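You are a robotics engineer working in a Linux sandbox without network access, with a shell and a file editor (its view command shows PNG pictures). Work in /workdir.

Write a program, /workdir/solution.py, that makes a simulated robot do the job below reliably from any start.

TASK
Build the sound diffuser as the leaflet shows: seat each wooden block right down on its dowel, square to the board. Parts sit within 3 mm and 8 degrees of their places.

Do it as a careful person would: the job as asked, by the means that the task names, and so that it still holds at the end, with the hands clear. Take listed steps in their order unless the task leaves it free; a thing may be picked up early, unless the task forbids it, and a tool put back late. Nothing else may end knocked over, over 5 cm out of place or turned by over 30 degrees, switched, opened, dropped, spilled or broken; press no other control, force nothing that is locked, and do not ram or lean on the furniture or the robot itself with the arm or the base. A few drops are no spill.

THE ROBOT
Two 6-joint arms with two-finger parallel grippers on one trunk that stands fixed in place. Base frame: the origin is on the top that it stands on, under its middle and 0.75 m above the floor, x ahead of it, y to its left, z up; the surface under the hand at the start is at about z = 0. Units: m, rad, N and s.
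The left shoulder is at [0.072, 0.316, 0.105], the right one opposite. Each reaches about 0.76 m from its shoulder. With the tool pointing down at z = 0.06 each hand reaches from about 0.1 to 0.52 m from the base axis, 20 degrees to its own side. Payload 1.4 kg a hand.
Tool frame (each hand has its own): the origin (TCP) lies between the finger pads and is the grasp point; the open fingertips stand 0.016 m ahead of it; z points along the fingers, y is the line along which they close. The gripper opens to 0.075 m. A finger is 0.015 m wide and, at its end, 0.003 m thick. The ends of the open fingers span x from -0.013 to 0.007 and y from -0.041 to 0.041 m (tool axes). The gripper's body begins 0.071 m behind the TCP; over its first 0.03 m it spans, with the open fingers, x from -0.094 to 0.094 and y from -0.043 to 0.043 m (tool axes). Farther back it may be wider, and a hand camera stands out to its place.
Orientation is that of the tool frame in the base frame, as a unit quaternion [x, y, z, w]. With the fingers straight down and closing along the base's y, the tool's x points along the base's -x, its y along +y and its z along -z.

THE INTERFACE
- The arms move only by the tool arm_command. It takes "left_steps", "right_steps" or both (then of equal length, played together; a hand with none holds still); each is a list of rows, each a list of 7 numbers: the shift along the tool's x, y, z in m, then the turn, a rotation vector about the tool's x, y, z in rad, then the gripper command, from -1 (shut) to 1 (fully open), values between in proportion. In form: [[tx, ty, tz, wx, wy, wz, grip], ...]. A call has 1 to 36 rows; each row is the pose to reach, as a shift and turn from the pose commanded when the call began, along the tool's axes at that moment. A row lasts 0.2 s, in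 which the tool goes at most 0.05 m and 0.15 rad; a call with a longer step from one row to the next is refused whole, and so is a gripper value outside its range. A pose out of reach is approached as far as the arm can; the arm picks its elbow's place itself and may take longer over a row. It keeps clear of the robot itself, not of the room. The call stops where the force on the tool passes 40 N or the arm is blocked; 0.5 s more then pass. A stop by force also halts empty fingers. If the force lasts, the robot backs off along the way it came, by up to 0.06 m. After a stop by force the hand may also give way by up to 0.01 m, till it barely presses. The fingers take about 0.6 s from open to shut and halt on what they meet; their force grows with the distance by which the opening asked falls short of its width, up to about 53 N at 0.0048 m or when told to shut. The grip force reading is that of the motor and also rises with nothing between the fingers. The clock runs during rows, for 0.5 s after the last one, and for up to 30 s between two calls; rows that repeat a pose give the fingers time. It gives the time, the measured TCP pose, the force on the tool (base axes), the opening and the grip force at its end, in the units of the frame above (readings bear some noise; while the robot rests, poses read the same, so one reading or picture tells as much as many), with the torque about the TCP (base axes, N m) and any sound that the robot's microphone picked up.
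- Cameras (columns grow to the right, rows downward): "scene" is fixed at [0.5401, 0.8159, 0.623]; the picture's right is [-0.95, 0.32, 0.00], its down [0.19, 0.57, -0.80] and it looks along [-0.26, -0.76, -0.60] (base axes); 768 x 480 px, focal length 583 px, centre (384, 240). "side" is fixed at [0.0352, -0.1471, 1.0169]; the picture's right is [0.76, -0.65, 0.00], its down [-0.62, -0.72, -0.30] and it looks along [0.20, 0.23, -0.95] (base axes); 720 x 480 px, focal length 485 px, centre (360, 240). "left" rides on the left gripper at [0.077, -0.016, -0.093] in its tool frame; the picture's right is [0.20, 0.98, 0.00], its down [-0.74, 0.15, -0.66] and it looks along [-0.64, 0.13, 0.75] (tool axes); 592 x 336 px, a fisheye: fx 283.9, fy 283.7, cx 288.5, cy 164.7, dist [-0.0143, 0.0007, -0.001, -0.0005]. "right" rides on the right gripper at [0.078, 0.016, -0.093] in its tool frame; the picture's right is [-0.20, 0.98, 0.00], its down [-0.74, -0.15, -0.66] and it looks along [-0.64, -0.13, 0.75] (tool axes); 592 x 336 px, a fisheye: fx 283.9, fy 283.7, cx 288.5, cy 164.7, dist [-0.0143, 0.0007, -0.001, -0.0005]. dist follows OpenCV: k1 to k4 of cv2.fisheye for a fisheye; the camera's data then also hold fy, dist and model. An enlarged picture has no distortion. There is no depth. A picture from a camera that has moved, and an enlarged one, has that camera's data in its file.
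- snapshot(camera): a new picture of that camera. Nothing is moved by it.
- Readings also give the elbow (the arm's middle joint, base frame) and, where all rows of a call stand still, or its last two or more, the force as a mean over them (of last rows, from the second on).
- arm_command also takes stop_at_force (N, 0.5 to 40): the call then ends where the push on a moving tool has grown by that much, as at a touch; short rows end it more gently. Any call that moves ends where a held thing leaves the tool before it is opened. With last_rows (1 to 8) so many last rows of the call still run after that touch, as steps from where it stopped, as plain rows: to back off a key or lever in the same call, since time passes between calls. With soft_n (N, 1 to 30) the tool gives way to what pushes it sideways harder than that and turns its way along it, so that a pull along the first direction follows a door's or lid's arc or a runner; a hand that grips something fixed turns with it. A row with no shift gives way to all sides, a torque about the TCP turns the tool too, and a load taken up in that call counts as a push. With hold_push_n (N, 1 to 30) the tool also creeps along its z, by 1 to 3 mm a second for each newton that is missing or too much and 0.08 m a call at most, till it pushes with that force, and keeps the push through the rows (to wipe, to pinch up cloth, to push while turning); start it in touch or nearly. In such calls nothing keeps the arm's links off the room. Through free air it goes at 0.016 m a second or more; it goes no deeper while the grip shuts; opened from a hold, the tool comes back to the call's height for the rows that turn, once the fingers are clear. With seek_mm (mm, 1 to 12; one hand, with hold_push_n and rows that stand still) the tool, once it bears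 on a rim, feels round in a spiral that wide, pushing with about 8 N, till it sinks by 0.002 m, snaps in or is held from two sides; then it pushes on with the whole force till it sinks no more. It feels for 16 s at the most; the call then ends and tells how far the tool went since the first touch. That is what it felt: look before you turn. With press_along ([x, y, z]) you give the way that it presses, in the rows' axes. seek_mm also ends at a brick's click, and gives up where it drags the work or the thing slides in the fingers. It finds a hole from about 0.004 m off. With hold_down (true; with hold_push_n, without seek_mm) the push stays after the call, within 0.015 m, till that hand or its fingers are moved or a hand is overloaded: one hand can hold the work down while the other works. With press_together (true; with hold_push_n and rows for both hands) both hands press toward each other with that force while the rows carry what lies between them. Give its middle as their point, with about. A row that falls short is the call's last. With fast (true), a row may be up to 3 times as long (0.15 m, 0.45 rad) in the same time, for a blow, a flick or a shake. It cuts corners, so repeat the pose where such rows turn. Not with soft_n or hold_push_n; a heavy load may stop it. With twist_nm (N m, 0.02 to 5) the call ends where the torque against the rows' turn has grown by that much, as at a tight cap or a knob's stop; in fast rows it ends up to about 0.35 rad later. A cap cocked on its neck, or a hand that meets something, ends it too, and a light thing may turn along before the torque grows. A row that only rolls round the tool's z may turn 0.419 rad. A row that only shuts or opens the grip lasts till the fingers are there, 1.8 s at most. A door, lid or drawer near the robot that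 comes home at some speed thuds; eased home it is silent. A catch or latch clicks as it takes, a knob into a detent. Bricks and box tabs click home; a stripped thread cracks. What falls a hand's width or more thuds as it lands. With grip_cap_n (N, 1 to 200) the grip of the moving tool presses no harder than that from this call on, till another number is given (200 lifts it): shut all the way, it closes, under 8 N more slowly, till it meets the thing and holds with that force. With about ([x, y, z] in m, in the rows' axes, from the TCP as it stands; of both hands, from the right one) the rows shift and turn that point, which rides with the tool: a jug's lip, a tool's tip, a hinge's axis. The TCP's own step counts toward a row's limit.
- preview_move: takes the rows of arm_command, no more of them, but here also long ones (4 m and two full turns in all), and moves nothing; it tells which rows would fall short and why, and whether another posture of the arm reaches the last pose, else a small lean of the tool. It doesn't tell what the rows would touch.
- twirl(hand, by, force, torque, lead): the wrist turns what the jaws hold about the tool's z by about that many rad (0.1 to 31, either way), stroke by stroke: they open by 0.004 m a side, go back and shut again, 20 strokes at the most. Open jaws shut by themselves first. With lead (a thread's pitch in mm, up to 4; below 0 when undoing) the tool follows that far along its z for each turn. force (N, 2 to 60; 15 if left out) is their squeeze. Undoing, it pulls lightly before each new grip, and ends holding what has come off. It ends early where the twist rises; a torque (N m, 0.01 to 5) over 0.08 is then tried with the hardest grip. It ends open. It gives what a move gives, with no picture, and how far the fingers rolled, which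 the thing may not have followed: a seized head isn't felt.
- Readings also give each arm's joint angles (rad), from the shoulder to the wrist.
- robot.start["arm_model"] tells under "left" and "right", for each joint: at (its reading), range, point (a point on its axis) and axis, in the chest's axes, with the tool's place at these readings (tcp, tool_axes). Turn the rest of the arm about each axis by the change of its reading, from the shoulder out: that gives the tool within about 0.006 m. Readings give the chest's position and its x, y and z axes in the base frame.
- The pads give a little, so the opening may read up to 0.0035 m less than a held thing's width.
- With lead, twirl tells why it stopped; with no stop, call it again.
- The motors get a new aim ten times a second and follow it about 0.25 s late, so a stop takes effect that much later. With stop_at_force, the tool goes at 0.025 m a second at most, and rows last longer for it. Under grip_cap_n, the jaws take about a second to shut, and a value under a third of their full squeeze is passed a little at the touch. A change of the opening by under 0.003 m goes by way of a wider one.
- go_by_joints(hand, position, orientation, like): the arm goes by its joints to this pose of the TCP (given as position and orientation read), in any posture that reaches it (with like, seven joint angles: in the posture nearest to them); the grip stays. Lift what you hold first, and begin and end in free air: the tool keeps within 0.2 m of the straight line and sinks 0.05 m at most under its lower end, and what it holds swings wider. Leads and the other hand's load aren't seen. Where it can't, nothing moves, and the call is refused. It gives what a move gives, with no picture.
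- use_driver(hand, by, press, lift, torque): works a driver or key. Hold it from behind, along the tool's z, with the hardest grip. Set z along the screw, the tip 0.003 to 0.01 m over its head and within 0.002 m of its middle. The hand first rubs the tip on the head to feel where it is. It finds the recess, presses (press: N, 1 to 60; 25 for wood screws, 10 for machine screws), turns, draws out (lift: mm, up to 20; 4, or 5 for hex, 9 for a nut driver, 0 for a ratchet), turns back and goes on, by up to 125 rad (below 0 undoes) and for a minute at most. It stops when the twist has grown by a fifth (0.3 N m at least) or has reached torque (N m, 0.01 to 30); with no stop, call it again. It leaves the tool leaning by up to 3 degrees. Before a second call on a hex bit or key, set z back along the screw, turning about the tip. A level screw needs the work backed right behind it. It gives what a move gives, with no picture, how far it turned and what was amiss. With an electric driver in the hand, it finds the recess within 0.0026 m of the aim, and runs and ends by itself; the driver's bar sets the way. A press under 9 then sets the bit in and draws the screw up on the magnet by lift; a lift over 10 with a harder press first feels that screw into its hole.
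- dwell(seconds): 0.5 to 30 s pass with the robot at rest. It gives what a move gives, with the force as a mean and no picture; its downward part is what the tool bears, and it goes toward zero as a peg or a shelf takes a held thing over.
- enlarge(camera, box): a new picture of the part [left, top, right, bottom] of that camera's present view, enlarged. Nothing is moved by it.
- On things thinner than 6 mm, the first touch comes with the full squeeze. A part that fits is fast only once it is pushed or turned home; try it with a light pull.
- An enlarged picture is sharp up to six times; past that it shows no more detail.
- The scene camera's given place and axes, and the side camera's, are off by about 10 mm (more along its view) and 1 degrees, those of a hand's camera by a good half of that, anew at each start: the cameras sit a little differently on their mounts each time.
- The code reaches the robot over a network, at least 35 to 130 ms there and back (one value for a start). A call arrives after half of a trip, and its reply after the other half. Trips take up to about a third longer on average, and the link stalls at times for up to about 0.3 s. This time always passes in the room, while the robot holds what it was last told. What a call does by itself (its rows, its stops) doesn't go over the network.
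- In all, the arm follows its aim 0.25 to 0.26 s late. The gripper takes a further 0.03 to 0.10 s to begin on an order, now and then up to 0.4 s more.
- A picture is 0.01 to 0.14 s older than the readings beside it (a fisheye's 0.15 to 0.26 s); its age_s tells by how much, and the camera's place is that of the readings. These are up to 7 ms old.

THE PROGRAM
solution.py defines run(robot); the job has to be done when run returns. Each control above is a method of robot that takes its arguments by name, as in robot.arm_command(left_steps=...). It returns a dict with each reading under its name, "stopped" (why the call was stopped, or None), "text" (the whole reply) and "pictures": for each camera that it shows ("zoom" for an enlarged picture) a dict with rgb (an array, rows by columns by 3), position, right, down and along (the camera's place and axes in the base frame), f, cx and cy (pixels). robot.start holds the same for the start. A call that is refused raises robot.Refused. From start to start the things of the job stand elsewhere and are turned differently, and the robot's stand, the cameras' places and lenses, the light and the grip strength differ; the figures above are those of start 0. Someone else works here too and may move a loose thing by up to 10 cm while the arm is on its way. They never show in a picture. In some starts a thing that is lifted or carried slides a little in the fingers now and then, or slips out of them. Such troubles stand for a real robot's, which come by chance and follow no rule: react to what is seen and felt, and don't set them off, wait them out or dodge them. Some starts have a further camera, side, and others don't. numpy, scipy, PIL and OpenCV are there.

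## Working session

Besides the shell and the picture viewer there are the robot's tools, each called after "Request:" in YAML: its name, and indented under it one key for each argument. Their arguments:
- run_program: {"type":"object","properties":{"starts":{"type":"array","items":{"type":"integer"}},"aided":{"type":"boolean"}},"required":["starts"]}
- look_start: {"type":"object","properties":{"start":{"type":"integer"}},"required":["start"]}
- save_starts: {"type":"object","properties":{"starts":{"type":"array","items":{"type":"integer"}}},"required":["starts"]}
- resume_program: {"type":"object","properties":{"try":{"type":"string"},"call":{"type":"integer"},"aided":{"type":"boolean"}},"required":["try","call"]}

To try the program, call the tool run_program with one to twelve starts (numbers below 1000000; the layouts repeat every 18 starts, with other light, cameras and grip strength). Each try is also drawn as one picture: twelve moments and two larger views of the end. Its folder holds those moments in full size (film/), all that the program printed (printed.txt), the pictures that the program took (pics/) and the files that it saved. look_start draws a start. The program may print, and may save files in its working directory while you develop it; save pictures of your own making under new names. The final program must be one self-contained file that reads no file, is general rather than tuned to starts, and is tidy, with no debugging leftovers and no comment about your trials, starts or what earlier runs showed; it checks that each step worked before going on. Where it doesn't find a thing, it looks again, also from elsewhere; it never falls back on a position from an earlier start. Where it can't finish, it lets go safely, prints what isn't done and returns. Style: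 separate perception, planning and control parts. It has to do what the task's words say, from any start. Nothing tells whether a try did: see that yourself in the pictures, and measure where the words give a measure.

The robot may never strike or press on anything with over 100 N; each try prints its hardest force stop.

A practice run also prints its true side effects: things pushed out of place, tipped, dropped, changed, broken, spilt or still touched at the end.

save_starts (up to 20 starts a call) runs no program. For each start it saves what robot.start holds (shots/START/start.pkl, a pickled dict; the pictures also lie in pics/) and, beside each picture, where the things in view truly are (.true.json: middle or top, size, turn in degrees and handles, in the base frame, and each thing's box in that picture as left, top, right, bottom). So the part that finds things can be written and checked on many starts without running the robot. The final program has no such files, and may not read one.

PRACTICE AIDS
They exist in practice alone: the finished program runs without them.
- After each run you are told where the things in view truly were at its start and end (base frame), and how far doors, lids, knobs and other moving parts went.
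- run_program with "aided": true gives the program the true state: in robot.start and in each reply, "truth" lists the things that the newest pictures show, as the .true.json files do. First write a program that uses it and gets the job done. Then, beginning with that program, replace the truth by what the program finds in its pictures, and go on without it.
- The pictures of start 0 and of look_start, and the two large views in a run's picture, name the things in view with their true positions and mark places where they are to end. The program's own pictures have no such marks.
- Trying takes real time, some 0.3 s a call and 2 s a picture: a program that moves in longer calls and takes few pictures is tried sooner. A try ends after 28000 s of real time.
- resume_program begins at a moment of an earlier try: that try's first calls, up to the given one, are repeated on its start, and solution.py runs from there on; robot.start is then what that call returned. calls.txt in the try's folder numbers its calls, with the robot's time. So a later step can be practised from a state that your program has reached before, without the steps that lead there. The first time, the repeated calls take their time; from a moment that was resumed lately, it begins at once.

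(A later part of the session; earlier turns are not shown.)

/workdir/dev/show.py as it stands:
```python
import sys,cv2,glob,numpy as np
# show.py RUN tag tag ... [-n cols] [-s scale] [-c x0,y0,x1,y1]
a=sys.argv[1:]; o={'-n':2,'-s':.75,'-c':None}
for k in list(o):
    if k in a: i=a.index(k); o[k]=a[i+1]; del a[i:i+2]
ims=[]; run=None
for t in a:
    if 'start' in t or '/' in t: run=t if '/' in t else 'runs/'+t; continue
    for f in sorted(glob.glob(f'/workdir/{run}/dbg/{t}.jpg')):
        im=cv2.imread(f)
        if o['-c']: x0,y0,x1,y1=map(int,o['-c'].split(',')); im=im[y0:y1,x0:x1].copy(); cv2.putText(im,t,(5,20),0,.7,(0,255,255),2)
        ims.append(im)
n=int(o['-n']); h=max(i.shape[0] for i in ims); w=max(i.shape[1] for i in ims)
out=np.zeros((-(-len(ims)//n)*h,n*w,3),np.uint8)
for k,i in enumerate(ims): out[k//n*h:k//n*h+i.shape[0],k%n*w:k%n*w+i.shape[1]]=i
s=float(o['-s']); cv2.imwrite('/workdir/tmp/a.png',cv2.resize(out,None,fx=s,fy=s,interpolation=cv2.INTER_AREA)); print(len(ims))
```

```bash
cd /workdir && ls runs/014_start30/dbg | grep -E "^(s|f190)" | tr '\n' ' '; grep -E "board|mount" runs/014_start30/log.txt | head -4 | cut -c1-250; python3 dev/show.py 014_start30 f190_0 f190_1 -n 2 -s 0.85; cat parts/20_edges.py
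```

```text
f190_0.jpg f190_1.jpg f190_2.jpg f190_3.jpg f190_4.jpg s055_00.jpg s055_01.jpg s055_02.jpg s055_03.jpg s055_04.jpg s055_05.jpg s055_06.jpg s055_07.jpg s055_08.jpg s055_09.jpg s055_10.jpg s055_11.jpg s055_12.jpg s055_13.jpg s055_14.jpg s055_15.jpg [55 110s] board [369.   84.7   0. ] yaw 0.02 blocks 13 missing [] fixed ['side', 'scene']
[55 110s] left mount [-9.8  0.5  4.2] joints [-0.1  0.4  0.  -2.3 -1.   2.9 -0.6 -0.3 -1.8  2.3] base [-9.   7.4 -0.8] tool [-0.5 -0.3  1.2]
[55 110s] right mount [-3.5  3.  -5. ] joints [ 0.4  0.3 -0.   0.   2.6  0.3 -0.3  0.1 -0.9 -1.4] base [-0.5  5.8 -1.6] tool [ 0.2  0.3 -0.2]
2

# ======================================================================================
# Perception: pictures, shapes, and fitting the one to the other
# ======================================================================================


class View:
    """A picture with its camera, whose pose is `given` as the robot reports it and `pose` as fitted."""

    FISHEYE_RIM = 1.05  # radians from the axis; farther out the picture is black

    def __init__(self, picture):
        self.picture = picture
        self.rgb = np.asarray(picture["rgb"])
        self.smooth = cv2.GaussianBlur(np.float32(self.rgb), (0, 0), 0.6)
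        self.size = np.array(self.rgb.shape[1::-1])
        self.f = picture["f"]
        self.focal = np.array([self.f, picture.get("fy", self.f)])
        self.centre = np.array([picture["cx"], picture["cy"]]) - 0.5
        self.fisheye = np.r_[picture["dist"][::-1], 1] if picture.get("model") == "fisheye" else None
        self.given = frame_of([picture[axis] for axis in ("right", "down", "along")], picture["position"])
        self.pose = self.given.copy()
        self.masked = np.zeros(self.rgb.shape[:2], bool)
        if self.fisheye is not None:
            rows, columns = np.indices(self.masked.shape)
            self.masked = np.hypot(columns - self.centre[0], rows - self.centre[1]) > self.FISHEYE_RIM * self.f
        self.colours = None

    @property
    def eye(self):
        return self.pose[:3, 3]

    def local(self, points):
        return (points - self.eye) @ self.pose[:3, :3]

    def pixels(self, local):
        depth = local[..., 2:]
        scale = 1 / np.maximum(depth, 0.005)
        if self.fisheye is not None:
            radius = np.maximum(np.linalg.norm(local[..., :2], axis=-1, keepdims=True), 1e-9)
            angle = np.minimum(np.arctan2(radius, depth), 1.5)
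            scale = angle * np.polyval(self.fisheye, angle ** 2) / radius
        return np.where(depth > 0.005, self.focal * local[..., :2] * scale + self.centre, -1e4)

    def project(self, points):
        return self.pixels(self.local(points))

    def shows(self, pixels, border=3):
        inside = ((pixels >= border) & (pixels <= self.size - 1 - border)).all(-1)
        at = np.clip(np.rint(pixels), 0, self.size - 1).astype(int)
        return inside & ~self.masked[at[..., 1], at[..., 0]]

    def cover(self, solids, grow):
        """A picture of what the hulls of these sets of points (camera frame) cover, and `grow` pixels round them."""
        shares = np.linspace(0, 1, 5)[:, None, None, None]
        image = np.zeros(self.masked.shape, np.uint8)
        for corners in solids:
            points = (shares * corners + (1 - shares) * corners[:, None]).reshape(-1, 3)
            points = points[points[:, 2] > 0.006]
            if len(points):
                hull = cv2.convexHull(np.rint(self.pixels(points)).astype(np.int32))
                cv2.fillConvexPoly(image, hull, 1)
                cv2.polylines(image, [hull], True, 1, max(1, int(2 * grow)))
        return image

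    def mask(self, solids, grow):
        self.masked |= self.cover(solids, grow) > 0

    def mask_balls(self, balls, grow):
        """Leave out what these balls (x, y, z, radius) cover when grown by so many metres."""
        ways = np.vstack([unit(box_corners(np.ones(3))), np.eye(3), -np.eye(3)])
        self.mask(self.local(balls[:, :3])[:, None] + (balls[:, 3, None, None] + grow) * ways, 0)


def sample(image, pixels):
    """Values of an image between its pixels, for an array of places of any shape."""
    flat = pixels.reshape(-1, 2).astype(np.float32)
    grid = np.zeros((len(flat) // 1024 + 1, 1024, 2), np.float32)
    grid.reshape(-1, 2)[:len(flat)] = flat
    layers = image.reshape(*image.shape[:2], -1)
    values = [cv2.remap(np.ascontiguousarray(layers[..., k:k + 4]), grid, None, cv2.INTER_LINEAR,
                        borderMode=cv2.BORDER_REPLICATE).reshape(grid.shape[0] * 1024, -1)
              for k in range(0, layers.shape[2], 4)]
    return np.hstack(values)[:len(flat)].reshape(pixels.shape[:-1] + image.shape[2:])


def box_outline(half, eye, pixel, bevel=BEVEL):
    """Points on the edges of a box that face the eye, the edges' directions, and the way outward
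    (zero where both faces show). `pixel` is the angle between two points."""
    points, tangents, outward = [], [], []
    axes = np.eye(3)
    for along, s, t in itertools.product(range(3), (-1, 1), (-1, 1)):
        a, b = (along + 1) % 3, (along + 2) % 3
        heights = np.array([s * eye[a] - half[a], t * eye[b] - half[b]])
        facing = (heights > 0).sum()
        if facing == 0 or facing == 2 and heights.min() < 0.05 * heights.max():  # too near the outline to tell
            continue
        middle = s * (half[a] - bevel) * axes[a] + t * (half[b] - bevel) * axes[b]
        ends = unit(middle + np.outer((-1, 1), half[along] * axes[along]) - eye)
        count = int(np.clip(norm(ends[0] - ends[1]) / pixel, 2, 28))
        way = unit(s * axes[a] + t * axes[b])
        if facing == 1:
            side = unit(np.cross(axes[along], eye - middle))
            way = side * np.sign(side @ way)
        elif way[2] > 0.5:
            middle = middle - bevel * UP  # a bevel is lit like the top beside it
        steps = ((np.arange(count) + 0.5) / count * 2 - 1) * (half[along] - 0.0015)
        points.append(middle + bevel * way + np.outer(steps, axes[along]))
        tangents.append(np.tile(axes[along], (count, 1)))
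        outward.append(np.tile(way * (facing == 1), (count, 1)))
    if not points:
        return np.zeros((3, 0, 3))
    return np.stack([np.vstack(points), np.vstack(tangents), np.vstack(outward)])


class Block:
    """A wooden block. Its frame lies in its middle, with z away from the hole."""

    surround = 0.022  # the table this near is taken to be bare

    def __init__(self, kind, pose):
        self.kind, self.pose = kind, pose
        self.length = LENGTHS[kind]
        self.half = np.array([WIDTH, WIDTH, self.length]) / 2
        self.doubt = doubt([0.004, 0.004, 1e-5], [1e-3, 1e-3, 5])
        self.cell, self.lost = None, False
        self.way_up = np.inf  # the weight of the evidence that the hole is at the foot

    @property
    def boxes(self):
        return [(self.pose, self.half)]

    @property
    def skin(self):
        return carry(self.pose, box_skin(self.half))

    def outline(self, eye, pixel):
        return box_outline(self.half, eye, pixel)

    def hides(self, eye, points, grow=0.0):
        return behind_box(self.pose, self.half + grow, eye, points)

    @property
    def top(self):
        return carry(self.pose, UP * self.length / 2)

    @property
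    def foot(self):
        return carry(self.pose, -UP * self.length / 2)

    @property
    def at_rest(self):
        """The nearest pose with a face flat on the table."""
        axis = np.abs(self.pose[2, :3]).argmax()
        normal = self.pose[:3, axis] * np.sign(self.pose[2, axis])
        righted = turn(unit(np.cross(normal, UP)) * np.arccos(min(normal[2], 1))) @ self.pose[:3, :3]
        return frame(righted, [*self.pose[:2, 3], self.half[axis]])

    @property
    def rests(self):
        twist = twist_between(self.pose, self.at_rest)
        return abs(twist[2]) < 0.004 and norm(twist[3:]) < 0.08

    @property
    def stands(self):
        return self.rests and self.pose[2, 2] > 0.9

    def loosen(self, shift, angle):
        """Allow for its being so many metres and degrees from its pose: along the table if it rests on it."""
        self.doubt = doubt(shift, angle)
        if self.rests:
            self.pose, self.doubt = self.at_rest, doubt([shift, shift, 1e-5], [1e-3, 1e-3, angle])


class Board:
    """The back board. Its frame lies on the table under its middle, with x away from the red strip."""

    surround = 0.03

    def __init__(self, pose):
        self.pose = pose
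        self.half = np.array([BOARD_SIDE, BOARD_SIDE, BOARD_TOP]) / 2

    @property
    def boxes(self):
        """The slab, the cleats that hold it at the middle of each side, and the dowels."""
        slab, dowel = self.half * [1, 1, 2], np.array([DOWEL_RADIUS, DOWEL_RADIUS, DOWEL_TOP])
        cleats = [np.array([0.116, 0.052, 0.011]), np.array([0.052, 0.116, 0.011])]
        return ([(self.pose, half) for half in (slab, *cleats)]
                + [(self.pose @ upright([*xy, 0]), dowel) for xy in CELLS.values()])

    def outline(self, eye, pixel):
        lift = UP * BOARD_TOP / 2
        slab = box_outline(self.half, eye - lift, 1.5 * pixel)
        slab[0] += lift
        parts = [slab[:, slab[0, :, 2] > 0.6 * BOARD_TOP]]
        x0, x1, y0, y1 = STRIP
        parts += [np.array([[[x, y, BOARD_TOP]], [[0, 1, 0]], [[out, 0, 0]]])
                  for x, out in ((x0, -1), (x1, 1)) for y in np.linspace(y0 + 0.004, y1 - 0.004, 9)]
        parts += [np.array([[[x, y, BOARD_TOP]], [[1, 0, 0]], [[0, out, 0]]])
                  for y, out in ((y0, -1), (y1, 1)) for x in np.linspace(x0 + 0.003, x1 - 0.003, 3)]
        parts += [self.dowel_outline(place, eye) for place in CELLS.values()]
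        edges = np.concatenate(parts, axis=1)
        hidden = np.zeros(edges.shape[1], bool)
        for place in CELLS.values():
            other = np.linalg.norm(edges[0, :, :2] - place, axis=1) > 2 * DOWEL_RADIUS
            half = np.array([DOWEL_RADIUS, DOWEL_RADIUS, DOWEL_TOP / 2]) + 0.0005
            hidden |= other & behind_box(upright([*place, DOWEL_TOP / 2]), half, eye, edges[0])
        return edges[:, ~hidden]

    @staticmethod
    def dowel_outline(place, eye):
        toward = eye - [*place, DOWEL_TOP]
        rise = np.arctan2(toward[2], norm(toward[:2]))
        angles = np.arctan2(toward[1], toward[0]) + np.radians([90, 90, -90, -90, 150, 180, 210, -30, 0, 30])
        out = np.column_stack([np.cos(angles), np.sin(angles), np.zeros(10)])
        shoulder = DOWEL_TOP - DOWEL_CHAMFER
        heights = np.array([shoulder - 0.002, shoulder - 0.007] * 2 + [shoulder] * 6)
        points = [*place, 0] + DOWEL_RADIUS * out + np.outer(heights, UP)
        if rise < np.pi / 4:
            points[4:7] += DOWEL_CHAMFER * (UP - out[4:7])
        tangents = np.cross(UP, out)
        tangents[:4] = UP
        if rise > 1.2:
            points[:4, 2], tangents[:4] = shoulder, np.cross(UP, out[:4])
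        out[7:] = 0
        return np.stack([points, tangents, out])

    def hides(self, eye, points, grow=0.0):
        return behind_box(self.pose @ upright(UP * BOARD_TOP / 2), self.half - 0.0005, eye, points)

    def seat(self, cell, length):
        """The pose of a block of this length that sits right down on the cell's dowel."""
        return self.pose @ upright([*CELLS[cell], BOARD_TOP + length / 2])


class Edges:
    """The edges that some bodies should show in a view, as points that ride with the bodies.

    An edge between two faces may show up to `bevel_play` higher, as it does where a top lies in shadow.
    """

    def __init__(self, view, bodies, others=(), spacing=6.0, bevel_play=0.0):
        self.view, self.bodies, self.bevel_play = view, list(bodies), bevel_play
        parts, owners = [np.zeros((3, 0, 3))], [np.zeros(0, int)]
        for index, body in enumerate(self.bodies):
            parts.append(body.outline(carry(inverse(body.pose), view.eye), spacing / view.f))
            owners.append(np.full(parts[-1].shape[1], index))
        self.parts, self.owner = np.concatenate(parts, axis=1), np.concatenate(owners)
        self.total = np.bincount(self.owner, minlength=len(self.bodies))
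        points = self.placed()[0]
        keep = view.shows(view.project(points))
        for index, body in enumerate(self.bodies + list(others)):
            keep &= ~(body.hides(view.eye, points, 0.0007) & (self.owner != index))
        self.parts, self.owner = self.parts[:, keep], self.owner[keep]

    def placed(self):
        poses = np.array([body.pose for body in self.bodies]).reshape(-1, 4, 4)[self.owner]
        parts = np.einsum("nij,knj->kni", poses[:, :3, :3], self.parts)
        parts[0] += poses[:, :3, 3]
        return parts

    def seen(self):
        """The points in the room and in the picture, and the edges' normals in the picture."""
        points, tangents, outward = self.placed()
        pixels = self.view.project(points)
        along = unit(self.view.project(points + 1e-4 * tangents) - pixels)
        normals = along[:, ::-1] * [1, -1]
        flip = ((self.view.project(points + 1e-4 * outward) - pixels) * normals).sum(1) < 0
        return points, pixels, np.where(flip[:, None], -normals, normals)

    def search(self, reach, keep=3):
        """Look across every edge for the sharpest changes of colour, `reach` pixels to each side."""
        points, pixels, self.normals = self.seen()
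        play = (self.slopes(points) @ UP * self.bevel_play * ~self.parts[2].any(1))[:, None]
        self.play = np.minimum(play, 0), np.maximum(play, 0)
        offsets = np.arange(-reach - 2, reach + 2.01, 0.5)
        line = pixels[:, None] + offsets[:, None] * self.normals[:, None]
        along = self.normals[:, None, ::-1] * [1, -1]
        profile = sum(sample(self.view.smooth, line + k * along) for k in (-1.5, 0, 1.5)) / 3
        step = np.linalg.norm(profile[:, 2:] - profile[:, :-2], axis=-1)
        level = np.linalg.norm(profile[:, 1:-1], axis=-1)
        before, here, after = step[:, :-2], step[:, 1:-1], step[:, 2:]
        strength = here / (2.0 + 0.022 * level[:, 1:-1])
        strength *= (here >= before) & (here > after) & (strength > 1) & (np.abs(offsets[2:-2]) <= reach)
        strength *= here > 0.6 * cv2.dilate(here, np.ones((1, 11), np.uint8))
        place = offsets[2:-2] + 0.25 * (before - after) / np.minimum(before - 2 * here + after, -1e-6)
        best = np.argsort(-strength, axis=1)[:, :keep]
        self.found = np.take_along_axis(place, best, 1) + (pixels * self.normals).sum(1)[:, None]
        self.strength = np.take_along_axis(strength, best, 1)

    def misses(self, scale):
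        """For each point: how far the likeliest edge found lies from it, and how much that counts."""
        points = self.placed()[0]
        gaps = self.found - (self.view.project(points) * self.normals).sum(1)[:, None]
        gaps -= np.clip(gaps, *self.play)
        weights = np.minimum(self.strength / 3, 1) / (1 + (gaps / scale) ** 2) ** 2
        rows, best = np.arange(len(gaps)), weights.argmax(1)
        return points, gaps[rows, best], weights[rows, best]

    def slopes(self, points):
        """Pixels across the edge for each metre that a point moves."""
        moved = self.view.project(points + 1e-5 * np.eye(3)[:, None]) - self.view.project(points)
        return (moved * self.normals).sum(2).T / 1e-5

    def support(self, body=None, tolerance=1.3):
        """How many points were looked for, and the share of them with an edge where it should be."""
        mine = np.ones(len(self.owner), bool) if body is None else self.owner == self.bodies.index(body)
        if not mine.any():
            return 0, 0.0
        _, gaps, weights = self.misses(tolerance)
        return int(mine.sum()), float(((np.abs(gaps) < tolerance) & (weights > 0))[mine].mean())


def fit(view, bodies, free, others=(), reaches=(8, 4, 2.5), believed=None, bevel_play=0.0):
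    """Move the free things, bodies or the view itself, until the bodies' edges lie on the picture's.

    `free` maps each such thing to the covariance about its present pose, or for the view about the
    `believed` one. Returns the edges at the end, with `doubts`, the covariances that remain.
    """
    things = list(free)
    believed = np.array([believed if thing is view and believed is not None else thing.pose for thing in things])
    system = stiffness = block_diag(*[np.linalg.inv(free[thing]) for thing in things])
    for reach in reaches:
        edges = Edges(view, bodies, others, bevel_play=bevel_play)
        if not len(edges.owner):
            break
        edges.search(reach)
        for scale in np.maximum(reach * np.array([0.8, 0.6, 0.45, 0.35, 0.3]), 0.8):
            points, gaps, weights = edges.misses(scale)
            slopes = edges.slopes(points)
            columns = []
            for thing in things:
                sign = -1.0 if thing is view else (edges.owner == edges.bodies.index(thing))[:, None]
                columns.append(sign * np.hstack([slopes, np.cross(points - thing.pose[:3, 3], slopes)]))
            jacobian = np.hstack(columns)
            weighted = jacobian.T * (weights / (0.7 + 0.25 * scale) ** 2)
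            drift = twist_between(believed, np.array([thing.pose for thing in things])).ravel()
            system = weighted @ jacobian + stiffness
            step = np.linalg.solve(system, weighted @ gaps - stiffness @ drift)
            for thing, twist in zip(things, step.reshape(-1, 6)):
                thing.pose = nudged(thing.pose, twist)
    remaining = np.linalg.inv(system)
    edges.doubts = {thing: remaining[6 * k:6 * k + 6, 6 * k:6 * k + 6] for k, thing in enumerate(things)}
    return edges
```

View /workdir/tmp/a.png

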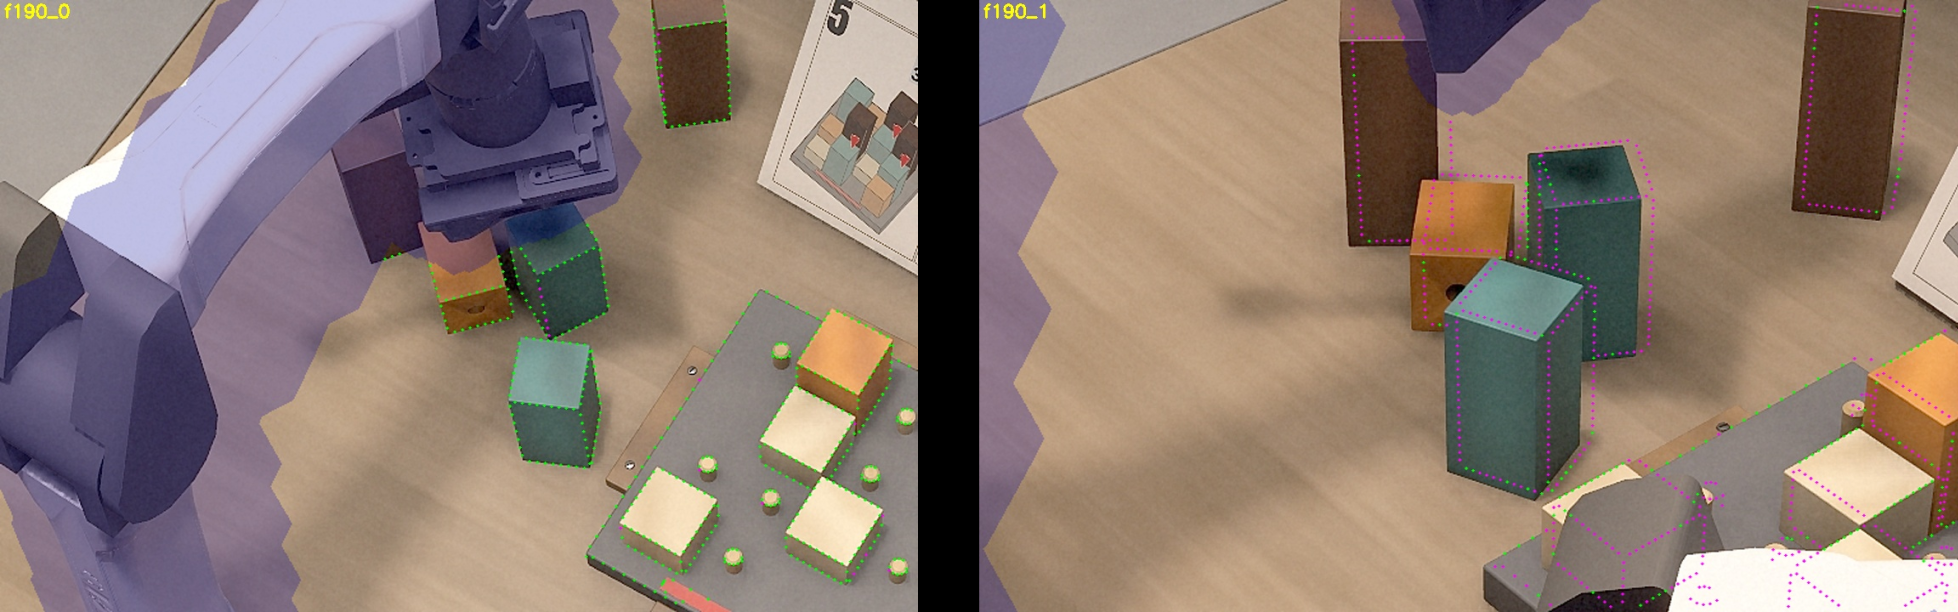

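```bash
cd /workdir && python3 dev/show.py 014_start30 's055_0[0-5]' -n 3 -s 0.55
```

```text
6
```

View /workdir/tmp/a.png

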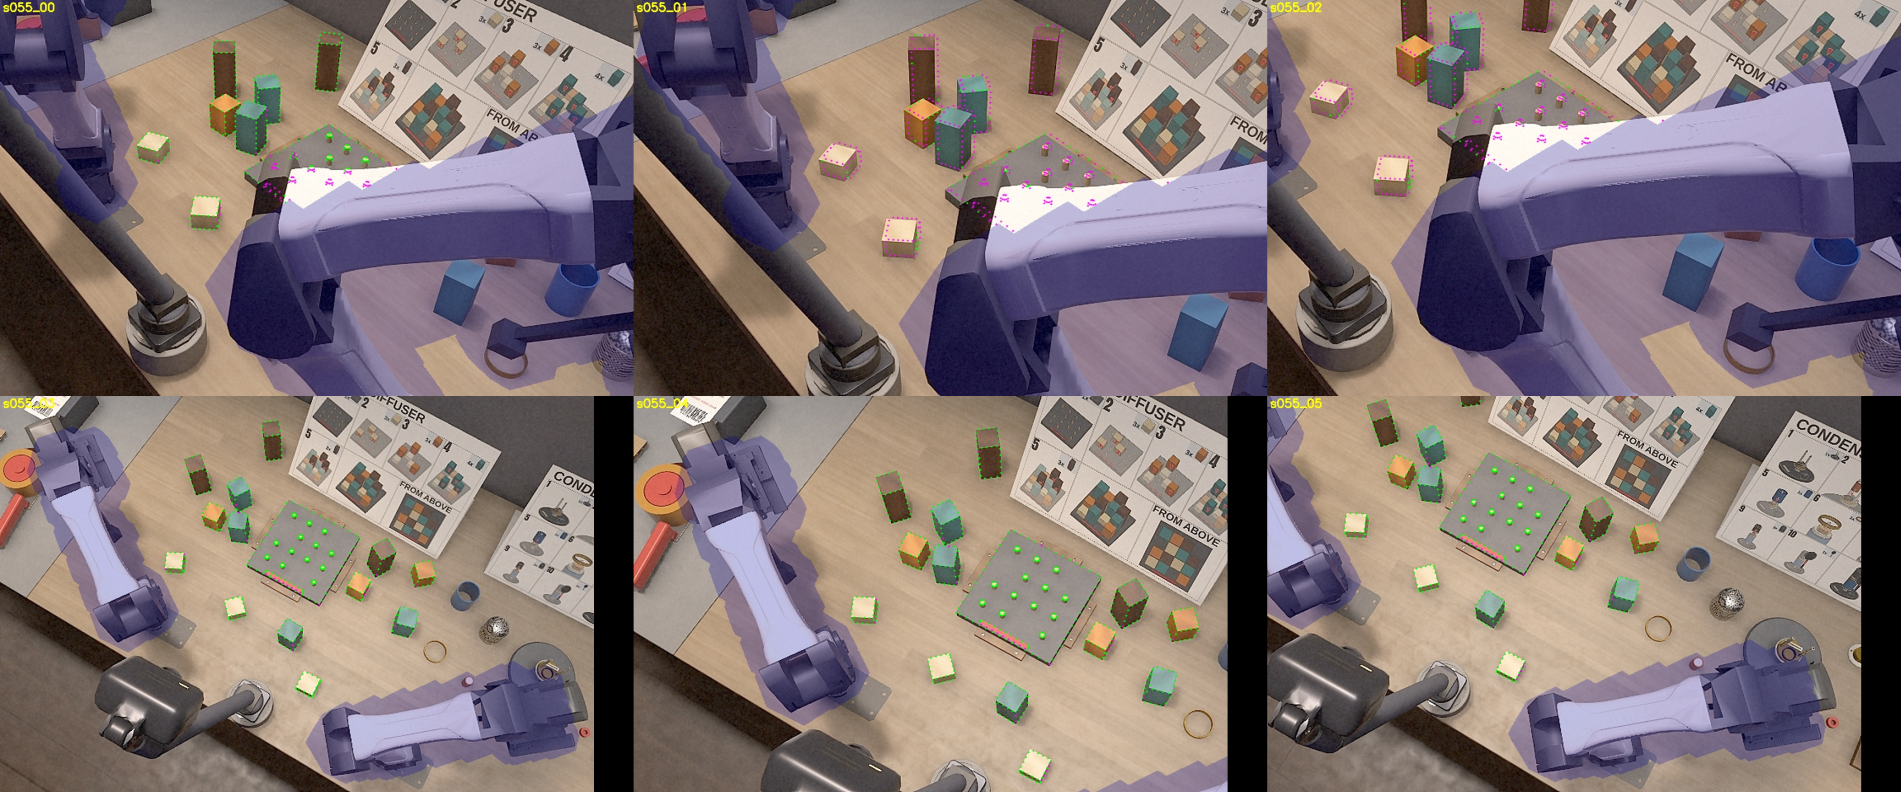

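```bash
cd /workdir && cat parts/10_geometry.py parts/25_arm_model.py; cat tmp/sub.py; cat tmp/oor.py; cat dev/lib.py
```

```text
# ======================================================================================
# Geometry. Most of these take one pose or an array of poses.
# ======================================================================================

UP = np.array([0.0, 0.0, 1.0])


def turn(vector):
    return Rotation.from_rotvec(np.array(vector, float)).as_matrix()


def turn_of(matrix):
    return Rotation.from_matrix(np.array(matrix[..., :3, :3])).as_rotvec()


def transposed(matrix):
    return np.swapaxes(matrix, -1, -2)


def frame(rotation=np.eye(3), position=(0, 0, 0)):
    pose = np.zeros(np.broadcast_shapes(np.shape(rotation)[:-2], np.shape(position)[:-1]) + (4, 4))
    pose[..., :3, :3], pose[..., :3, 3], pose[..., 3, 3] = rotation, position, 1
    return pose


def frame_of(axes, position):
    """A pose from three axes that are given to a few digits only."""
    u, _, v = np.linalg.svd(np.column_stack(axes))
    return frame(u @ v, position)


def upright(position, yaw=0.0):
    return frame(turn(UP * yaw), position)


def inverse(pose):
    back = transposed(pose[..., :3, :3])
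    return frame(back, -(back @ pose[..., :3, 3:])[..., 0])


def carry(pose, points):
    """Points given in a frame, expressed in that frame's parent."""
    origin = pose[:3, 3] if pose.ndim == 2 else pose[:, None, :3, 3]
    return np.asarray(points) @ transposed(pose[..., :3, :3]) + origin


def nudged(pose, twist):
    """The pose shifted, and turned about its own origin, along the parent's axes."""
    return frame(turn(twist[..., 3:]) @ pose[..., :3, :3], pose[..., :3, 3] + twist[..., :3])


def shifted(pose, shift):
    return frame(pose[..., :3, :3], pose[..., :3, 3] + shift)


def twist_between(start, end):
    rotation = end[..., :3, :3] @ transposed(start[..., :3, :3])
    return np.concatenate([end[..., :3, 3] - start[..., :3, 3], turn_of(rotation)], -1)


def between(start, end, shares):
    """Poses along the straight way from one pose to another."""
    return nudged(start, np.outer(shares, twist_between(start, end)))


def lever(offset):
    """What a twist about one point of a body comes to about a point this far from it."""
    matrix = np.eye(6)
    matrix[:3, 3:] = np.cross(np.eye(3), offset).T
    return matrix


def doubt(shift, angle):
    """The covariance of a pose from spreads in metres and degrees, each one number or one an axis."""
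    return np.diag(np.r_[np.ones(3) * shift, np.radians(np.ones(3) * angle)] ** 2)


def unit(vectors):
    return vectors / np.maximum(np.linalg.norm(vectors, axis=-1, keepdims=True), 1e-12)


def norm(vector):
    return float(np.linalg.norm(vector))


def yaw_of(pose):
    return float(np.arctan2(pose[1, 0], pose[0, 0]))


def lean_of(pose):
    return float(np.arccos(np.clip(pose[2, 2], -1, 1)))


def off_square(angle):
    """An angle's distance from the nearest quarter turn."""
    return (angle + np.pi / 4) % (np.pi / 2) - np.pi / 4


def box_distance(pose, half, points):
    """How far points lie outside a box; negative inside."""
    beyond = np.abs((points - pose[:3, 3]) @ pose[:3, :3]) - half
    return np.linalg.norm(np.maximum(beyond, 0), axis=-1) + np.minimum(beyond.max(-1), 0)


def box_skin(half):
    """Points on a box's edges and faces."""
    counts = [int(np.ceil(size / 0.0101)) + 1 for size in half]
    points = np.array(list(itertools.product(*[np.linspace(-1, 1, count) for count in counts])))
    return points[np.abs(points).max(1) > 0.999] * half


def box_corners(half):
    return np.array(list(itertools.product((-1, 1), repeat=3))) * half


def behind_box(pose, half, eye, points):
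    """Which points the box hides from the eye."""
    start = (eye - pose[:3, 3]) @ pose[:3, :3]
    rays = (points - eye) @ pose[:3, :3]
    rays = np.where(np.abs(rays) < 1e-9, 1e-9, rays)
    near, far = (-half - start) / rays, (half - start) / rays
    enter, leave = np.minimum(near, far).max(-1), np.maximum(near, far).min(-1)
    return (enter < leave) & (enter < 1) & (leave > 0)


# ======================================================================================
# The arms as models: joints, shape, and how the true tool differs from the one that is read
# ======================================================================================


class Linkage:
    """The six joints of one arm: a turret, three joints in an upright plane, a swivel and a roll."""

    MOVING = [0, 1, 3, 4, 5, 6]

    def __init__(self, model, chest):
        self.rest = np.array(model["at"])[self.MOVING]
        self.limits = np.array(model["range"])[self.MOVING]
        self.points = carry(chest, np.array(model["point"])[self.MOVING])
        self.axes = unit(np.array(model["axis"])[self.MOVING] @ chest[:3, :3].T)
        self.tool = chest @ frame_of(model["tool_axes"], model["tcp"])
        wrist = self.points[5] + self.axes[5] * ((self.points[4] - self.points[5]) @ self.axes[5])
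        self.wrist = carry(inverse(self.tool), wrist)
        self.base = self.points[0, :2]
        self.shoulder = np.array([norm(self.points[1, :2] - self.base), self.points[1, 2]])
        self.links = np.linalg.norm(np.diff([*self.points[1:4], wrist], axis=0), axis=1)
        at_rest = self.bends(self.tool)
        self.signs = np.sign(self.bends(self.forward(self.rest + 0.01)[0][0]) - at_rest)
        self.zeros = self.rest - self.signs * at_rest

    def forward(self, angles):
        """For each row of angles: the tool's pose, and a point on each joint's axis and that axis."""
        moved = frame(position=np.zeros((len(np.atleast_2d(angles)), 3)))
        points, axes = [], []
        for point, axis, change in zip(self.points, self.axes, np.atleast_2d(angles - self.rest).T):
            points.append(moved[:, :3, :3] @ point + moved[:, :3, 3])
            axes.append(moved[:, :3, :3] @ axis)
            rotation = turn(np.outer(change, axis))
            moved = moved @ frame(rotation, point - rotation @ point)
        return moved @ self.tool, np.stack(points, 1), np.stack(axes, 1)

    def bends(self, tools):
        """The joints' geometric angles; the elbow's is zero where the tool is out of reach."""
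        upper, fore, hand = self.links
        x, y, z = (tools[..., :3, k] for k in range(3))
        wrist = tools[..., :3, 3] + tools[..., :3, :3] @ self.wrist
        away = wrist[..., :2] - self.base
        turret = np.arctan2(away[..., 1], away[..., 0])
        cos, sin = np.cos(turret), np.sin(turret)
        pitch = np.arctan2(z[..., 0] * cos + z[..., 1] * sin, z[..., 2]) % (2 * np.pi)
        swivel = np.arcsin(np.clip(z[..., 1] * cos - z[..., 0] * sin, -1, 1))
        out = np.linalg.norm(away, axis=-1) - hand * np.sin(pitch) - self.shoulder[0]
        up = wrist[..., 2] - hand * np.cos(pitch) - self.shoulder[1]
        elbow = np.arccos(np.clip((out ** 2 + up ** 2 - upper ** 2 - fore ** 2) / (2 * upper * fore), -1, 1))
        shoulder = np.arctan2(out, up) - np.arctan2(fore * np.sin(elbow), upper + fore * np.cos(elbow))
        pivot = np.stack([np.cos(pitch) * cos, np.cos(pitch) * sin, -np.sin(pitch)], -1)
        roll = np.arctan2((pivot * y).sum(-1), (pivot * x).sum(-1))
        return np.stack([turret, shoulder, elbow, pitch - shoulder - elbow, swivel, roll], -1)

    def solve(self, tools):
        return self.bends(tools) * self.signs + self.zeros

    def slack(self, angles):
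        """How many radians a posture is from the nearest end of a joint, or from a stretched elbow."""
        ends = np.minimum(angles - self.limits[:, 0], self.limits[:, 1] - angles).min(-1)
        bends = (angles - self.zeros) * self.signs
        return np.minimum(ends, np.minimum((bends[..., 2] - 0.3) / 2, 1.2 - np.abs(bends[..., 4])))


def gripper_balls(opening, side):
    """Balls (x, y, z, radius) in the tool frame that cover the fingers, the gripper and its camera."""
    balls = []
    for z in (0.014, 0.008, 0.0, -0.01, -0.022, -0.036, -0.052, -0.068):
        radius = np.interp(z, (-0.07, -0.04, -0.012, TIP), (0.031, 0.019, 0.0074, 0.004)) / 2
        ends = -0.004 - 0.84 * (TIP - z) + radius, 0.0065 - radius
        for x in np.linspace(*ends, 2 + int((ends[1] - ends[0]) / (0.008 + 1.5 * radius))):
            balls += [(x, sign * (opening / 2 + radius), z, radius) for sign in (-1, 1)]
        if radius > 0.005:  # the finger's outer ridge
            balls += [(0.002, sign * (opening / 2 + 2 * radius - 0.004), z, 0.004) for sign in (-1, 1)]
    balls += [(x, y, -0.087, 0.017) for x in (-0.078, -0.05, -0.023, 0.004) for y in (-0.04, -0.014, 0.014, 0.04)]
    balls += [(x, -0.01 * side, -0.12, 0.014) for x in (0.01, 0.035, 0.06)]
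    balls += [(0.089, -0.017 * side, -0.112, 0.027), (-0.044, 0, -0.13, 0.042), (-0.044, 0, -0.18, 0.06)]
    return np.array(balls)


def balls_along(starts, ends, count, radius):
    points = starts[:, None] + np.linspace(0, 1, count)[:, None] * (ends - starts)[:, None]
    return np.concatenate([points, np.full(points.shape[:2] + (1,), radius)], -1)


class Calibration:
    """Learns from located pictures where the tool truly is when the joints read given angles.

    The difference is put down to offsets and sag of the joints, to the place of the arm's base and of
    the camera, and to a small remainder that holds only near the last picture.
    """

    SPREADS = np.r_[np.radians([1.2, 1.2, 1.2, 3, 3, 3]), np.radians([2, 2, 3, 3]),
                    [0.01] * 3, np.radians([1] * 3), [0.0015] * 3, np.radians([0.7] * 3),
                    [0.0008] * 3, np.radians([0.2] * 3)]
    PICTURE_NOISE = doubt(0.0003, 0.08)

    def __init__(self, linkage):
        self.linkage = linkage
        self.causes = np.zeros(len(self.SPREADS))
        self.covariance = np.diag(self.SPREADS ** 2)
        self.last_angles = linkage.rest

    def effects(self, angles):
        """For each row of angles: the tool's twist for a unit of each cause."""
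        tools, points, axes = self.linkage.forward(angles)
        tcp = tools[:, None, :3, 3]
        base_axes, tool_axes = np.broadcast_to(np.eye(3), (len(tools), 3, 3)), transposed(tools[:, :3, :3])

        def slide(along):
            return np.concatenate([along, 0 * along], -1)

        def swing(about, at):
            return np.concatenate([np.cross(about, tcp - at), about], -1)

        joints = swing(axes, points)
        sag = joints[:, 1:5] * joints[:, 1:5, 2:3]
        return transposed(np.concatenate([joints, sag, slide(base_axes), swing(base_axes, points[:, :1]),
                                          slide(tool_axes), swing(tool_axes, tcp),
                                          slide(base_axes), swing(base_axes, tcp)], 1))

    def error(self, angles):
        return (self.effects(angles) @ self.causes).reshape(np.shape(angles))

    def true(self, read):
        return nudged(read, self.error(self.linkage.solve(read)))

    def read(self, true):
        """What has to be read for the tool to be truly there."""
        read = true
        for _ in range(3):
            read = nudged(true, -self.error(self.linkage.solve(read)))
        return read

    def arrive(self, angles):
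        """Let the remainder fade with the way from the last picture, and give the tool's covariance."""
        kept = np.exp(-norm(angles - self.last_angles) / 0.8 - 0.05)
        fade = np.r_[np.ones(len(self.causes) - 6), [kept] * 6]
        self.causes *= fade
        self.covariance = self.covariance * np.outer(fade, fade) + np.diag((1 - fade ** 2) * self.SPREADS ** 2)
        self.last_angles = angles
        effects = self.effects(angles)[0]
        return effects @ self.covariance @ effects.T + self.PICTURE_NOISE

    def learn(self, before, after, twist):
        """Take in that a picture moved the tool by this twist and narrowed its covariance."""
        gain = self.covariance @ self.effects(self.last_angles)[0].T @ np.linalg.inv(before)
        self.causes += gain @ twist
        self.covariance -= gain @ (before - after) @ gain.T
def sub(path, old, new, count=1):
    path='/workdir/parts/'+path if '/' not in path else path
    s=open(path).read()
    assert s.count(old)>=1, (path, old)
    if count==1: assert s.count(old)==1, (path, old, s.count(old))
    open(path,'w').write(s.replace(old,new))
import sys; sys.path.insert(0,'/workdir/dev')
from lib import *
for run in sys.argv[1:]:
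    start,rec=pickle.load(open(f'runs/{run}/rec.pkl','rb'))
    L={s:Linkage(start['arm_model'][s],frame_of(start['chest axes'],start['chest position'])) for s in SIDES}
    for n,(name,k,r) in enumerate(rec):
        if name=='arm_command' and ('out of reach' in r['text'] or r['stopped']):
            s='left' if 'left_steps' in k else 'right'
            T=frame(Rotation.from_quat(r[s+'_orientation']).as_matrix(),r[s+'_position'])
            t=[l for l in r['text'].split('\n') if 'reach' in l or 'stopped' in l]
            print(run[4:],n+1,s[0],T[:3,3],L[s].bends(T).round(2),len(k[s+'_steps']),t[0][:200].split('; the comm')[0])
import glob,sys,pickle,json,os,time
_src=''.join(open(f).read() for f in sorted(glob.glob('/workdir/parts/*.py')))
open('/workdir/tmp/_all.py','w').write(_src)
exec(compile(_src,'/workdir/tmp/_all.py','exec'))
np.set_printoptions(precision=3,suppress=True,linewidth=200)
YB=[.18,-.02,-.02,.08,.08,.08,.08,.18,.13,.13,.08,.08,.08,.03,.08,-.12,.08,-.02]
def truth_of(n):
    i=n%18; seen={}
    for c in ['side','scene','left','right']:
        for t in json.load(open(f'/workdir/shots/{i}/pics/000_{c}.true.json'))['things']:
            if 'wooden' in t['name']: seen[tuple(t['centre'])]=t
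    bl=[Block(t['name'].split()[0],upright([*t['centre'][:2],t['size'][2]/2],np.radians(t['yaw']))) for t in seen.values()]
    return Board(upright([.32 if i==13 else .37,YB[i],0])),bl
def draw(view,edges,k=1,gamma=.7):
    im=(255*(view.rgb[...,::-1]/255)**gamma).astype(np.uint8)
    im=cv2.resize(im,None,fx=k,fy=k,interpolation=cv2.INTER_CUBIC)
    for e in (edges if isinstance(edges,list) else [edges]):
        if not len(e.owner): continue
        px=e.seen()[1]
        ok=np.ones(len(px),bool)
        if hasattr(e,'found'):
            _,g,w=e.misses(1.3); ok=(abs(g)<1.3)&(w>0)
        for p,o in zip(px,ok): cv2.circle(im,tuple(np.rint(((p+.5)*k-.5)*8).astype(int).tolist()),8,(0,255,0) if o else (255,0,255),-1,cv2.LINE_AA,3)
    return im
def sheet(ims,n,path='/workdir/tmp/a.png',size=None):
    h=max(i.shape[0] for i in ims); w=max(i.shape[1] for i in ims)
    out=np.zeros((-(-len(ims)//n)*h,n*w,3),np.uint8)
    for k,i in enumerate(ims): out[k//n*h:k//n*h+i.shape[0],k%n*w:k%n*w+i.shape[1]]=i
    if size: out=cv2.resize(out,None,fx=size,fy=size,interpolation=cv2.INTER_AREA)
    cv2.imwrite(path,out)
```

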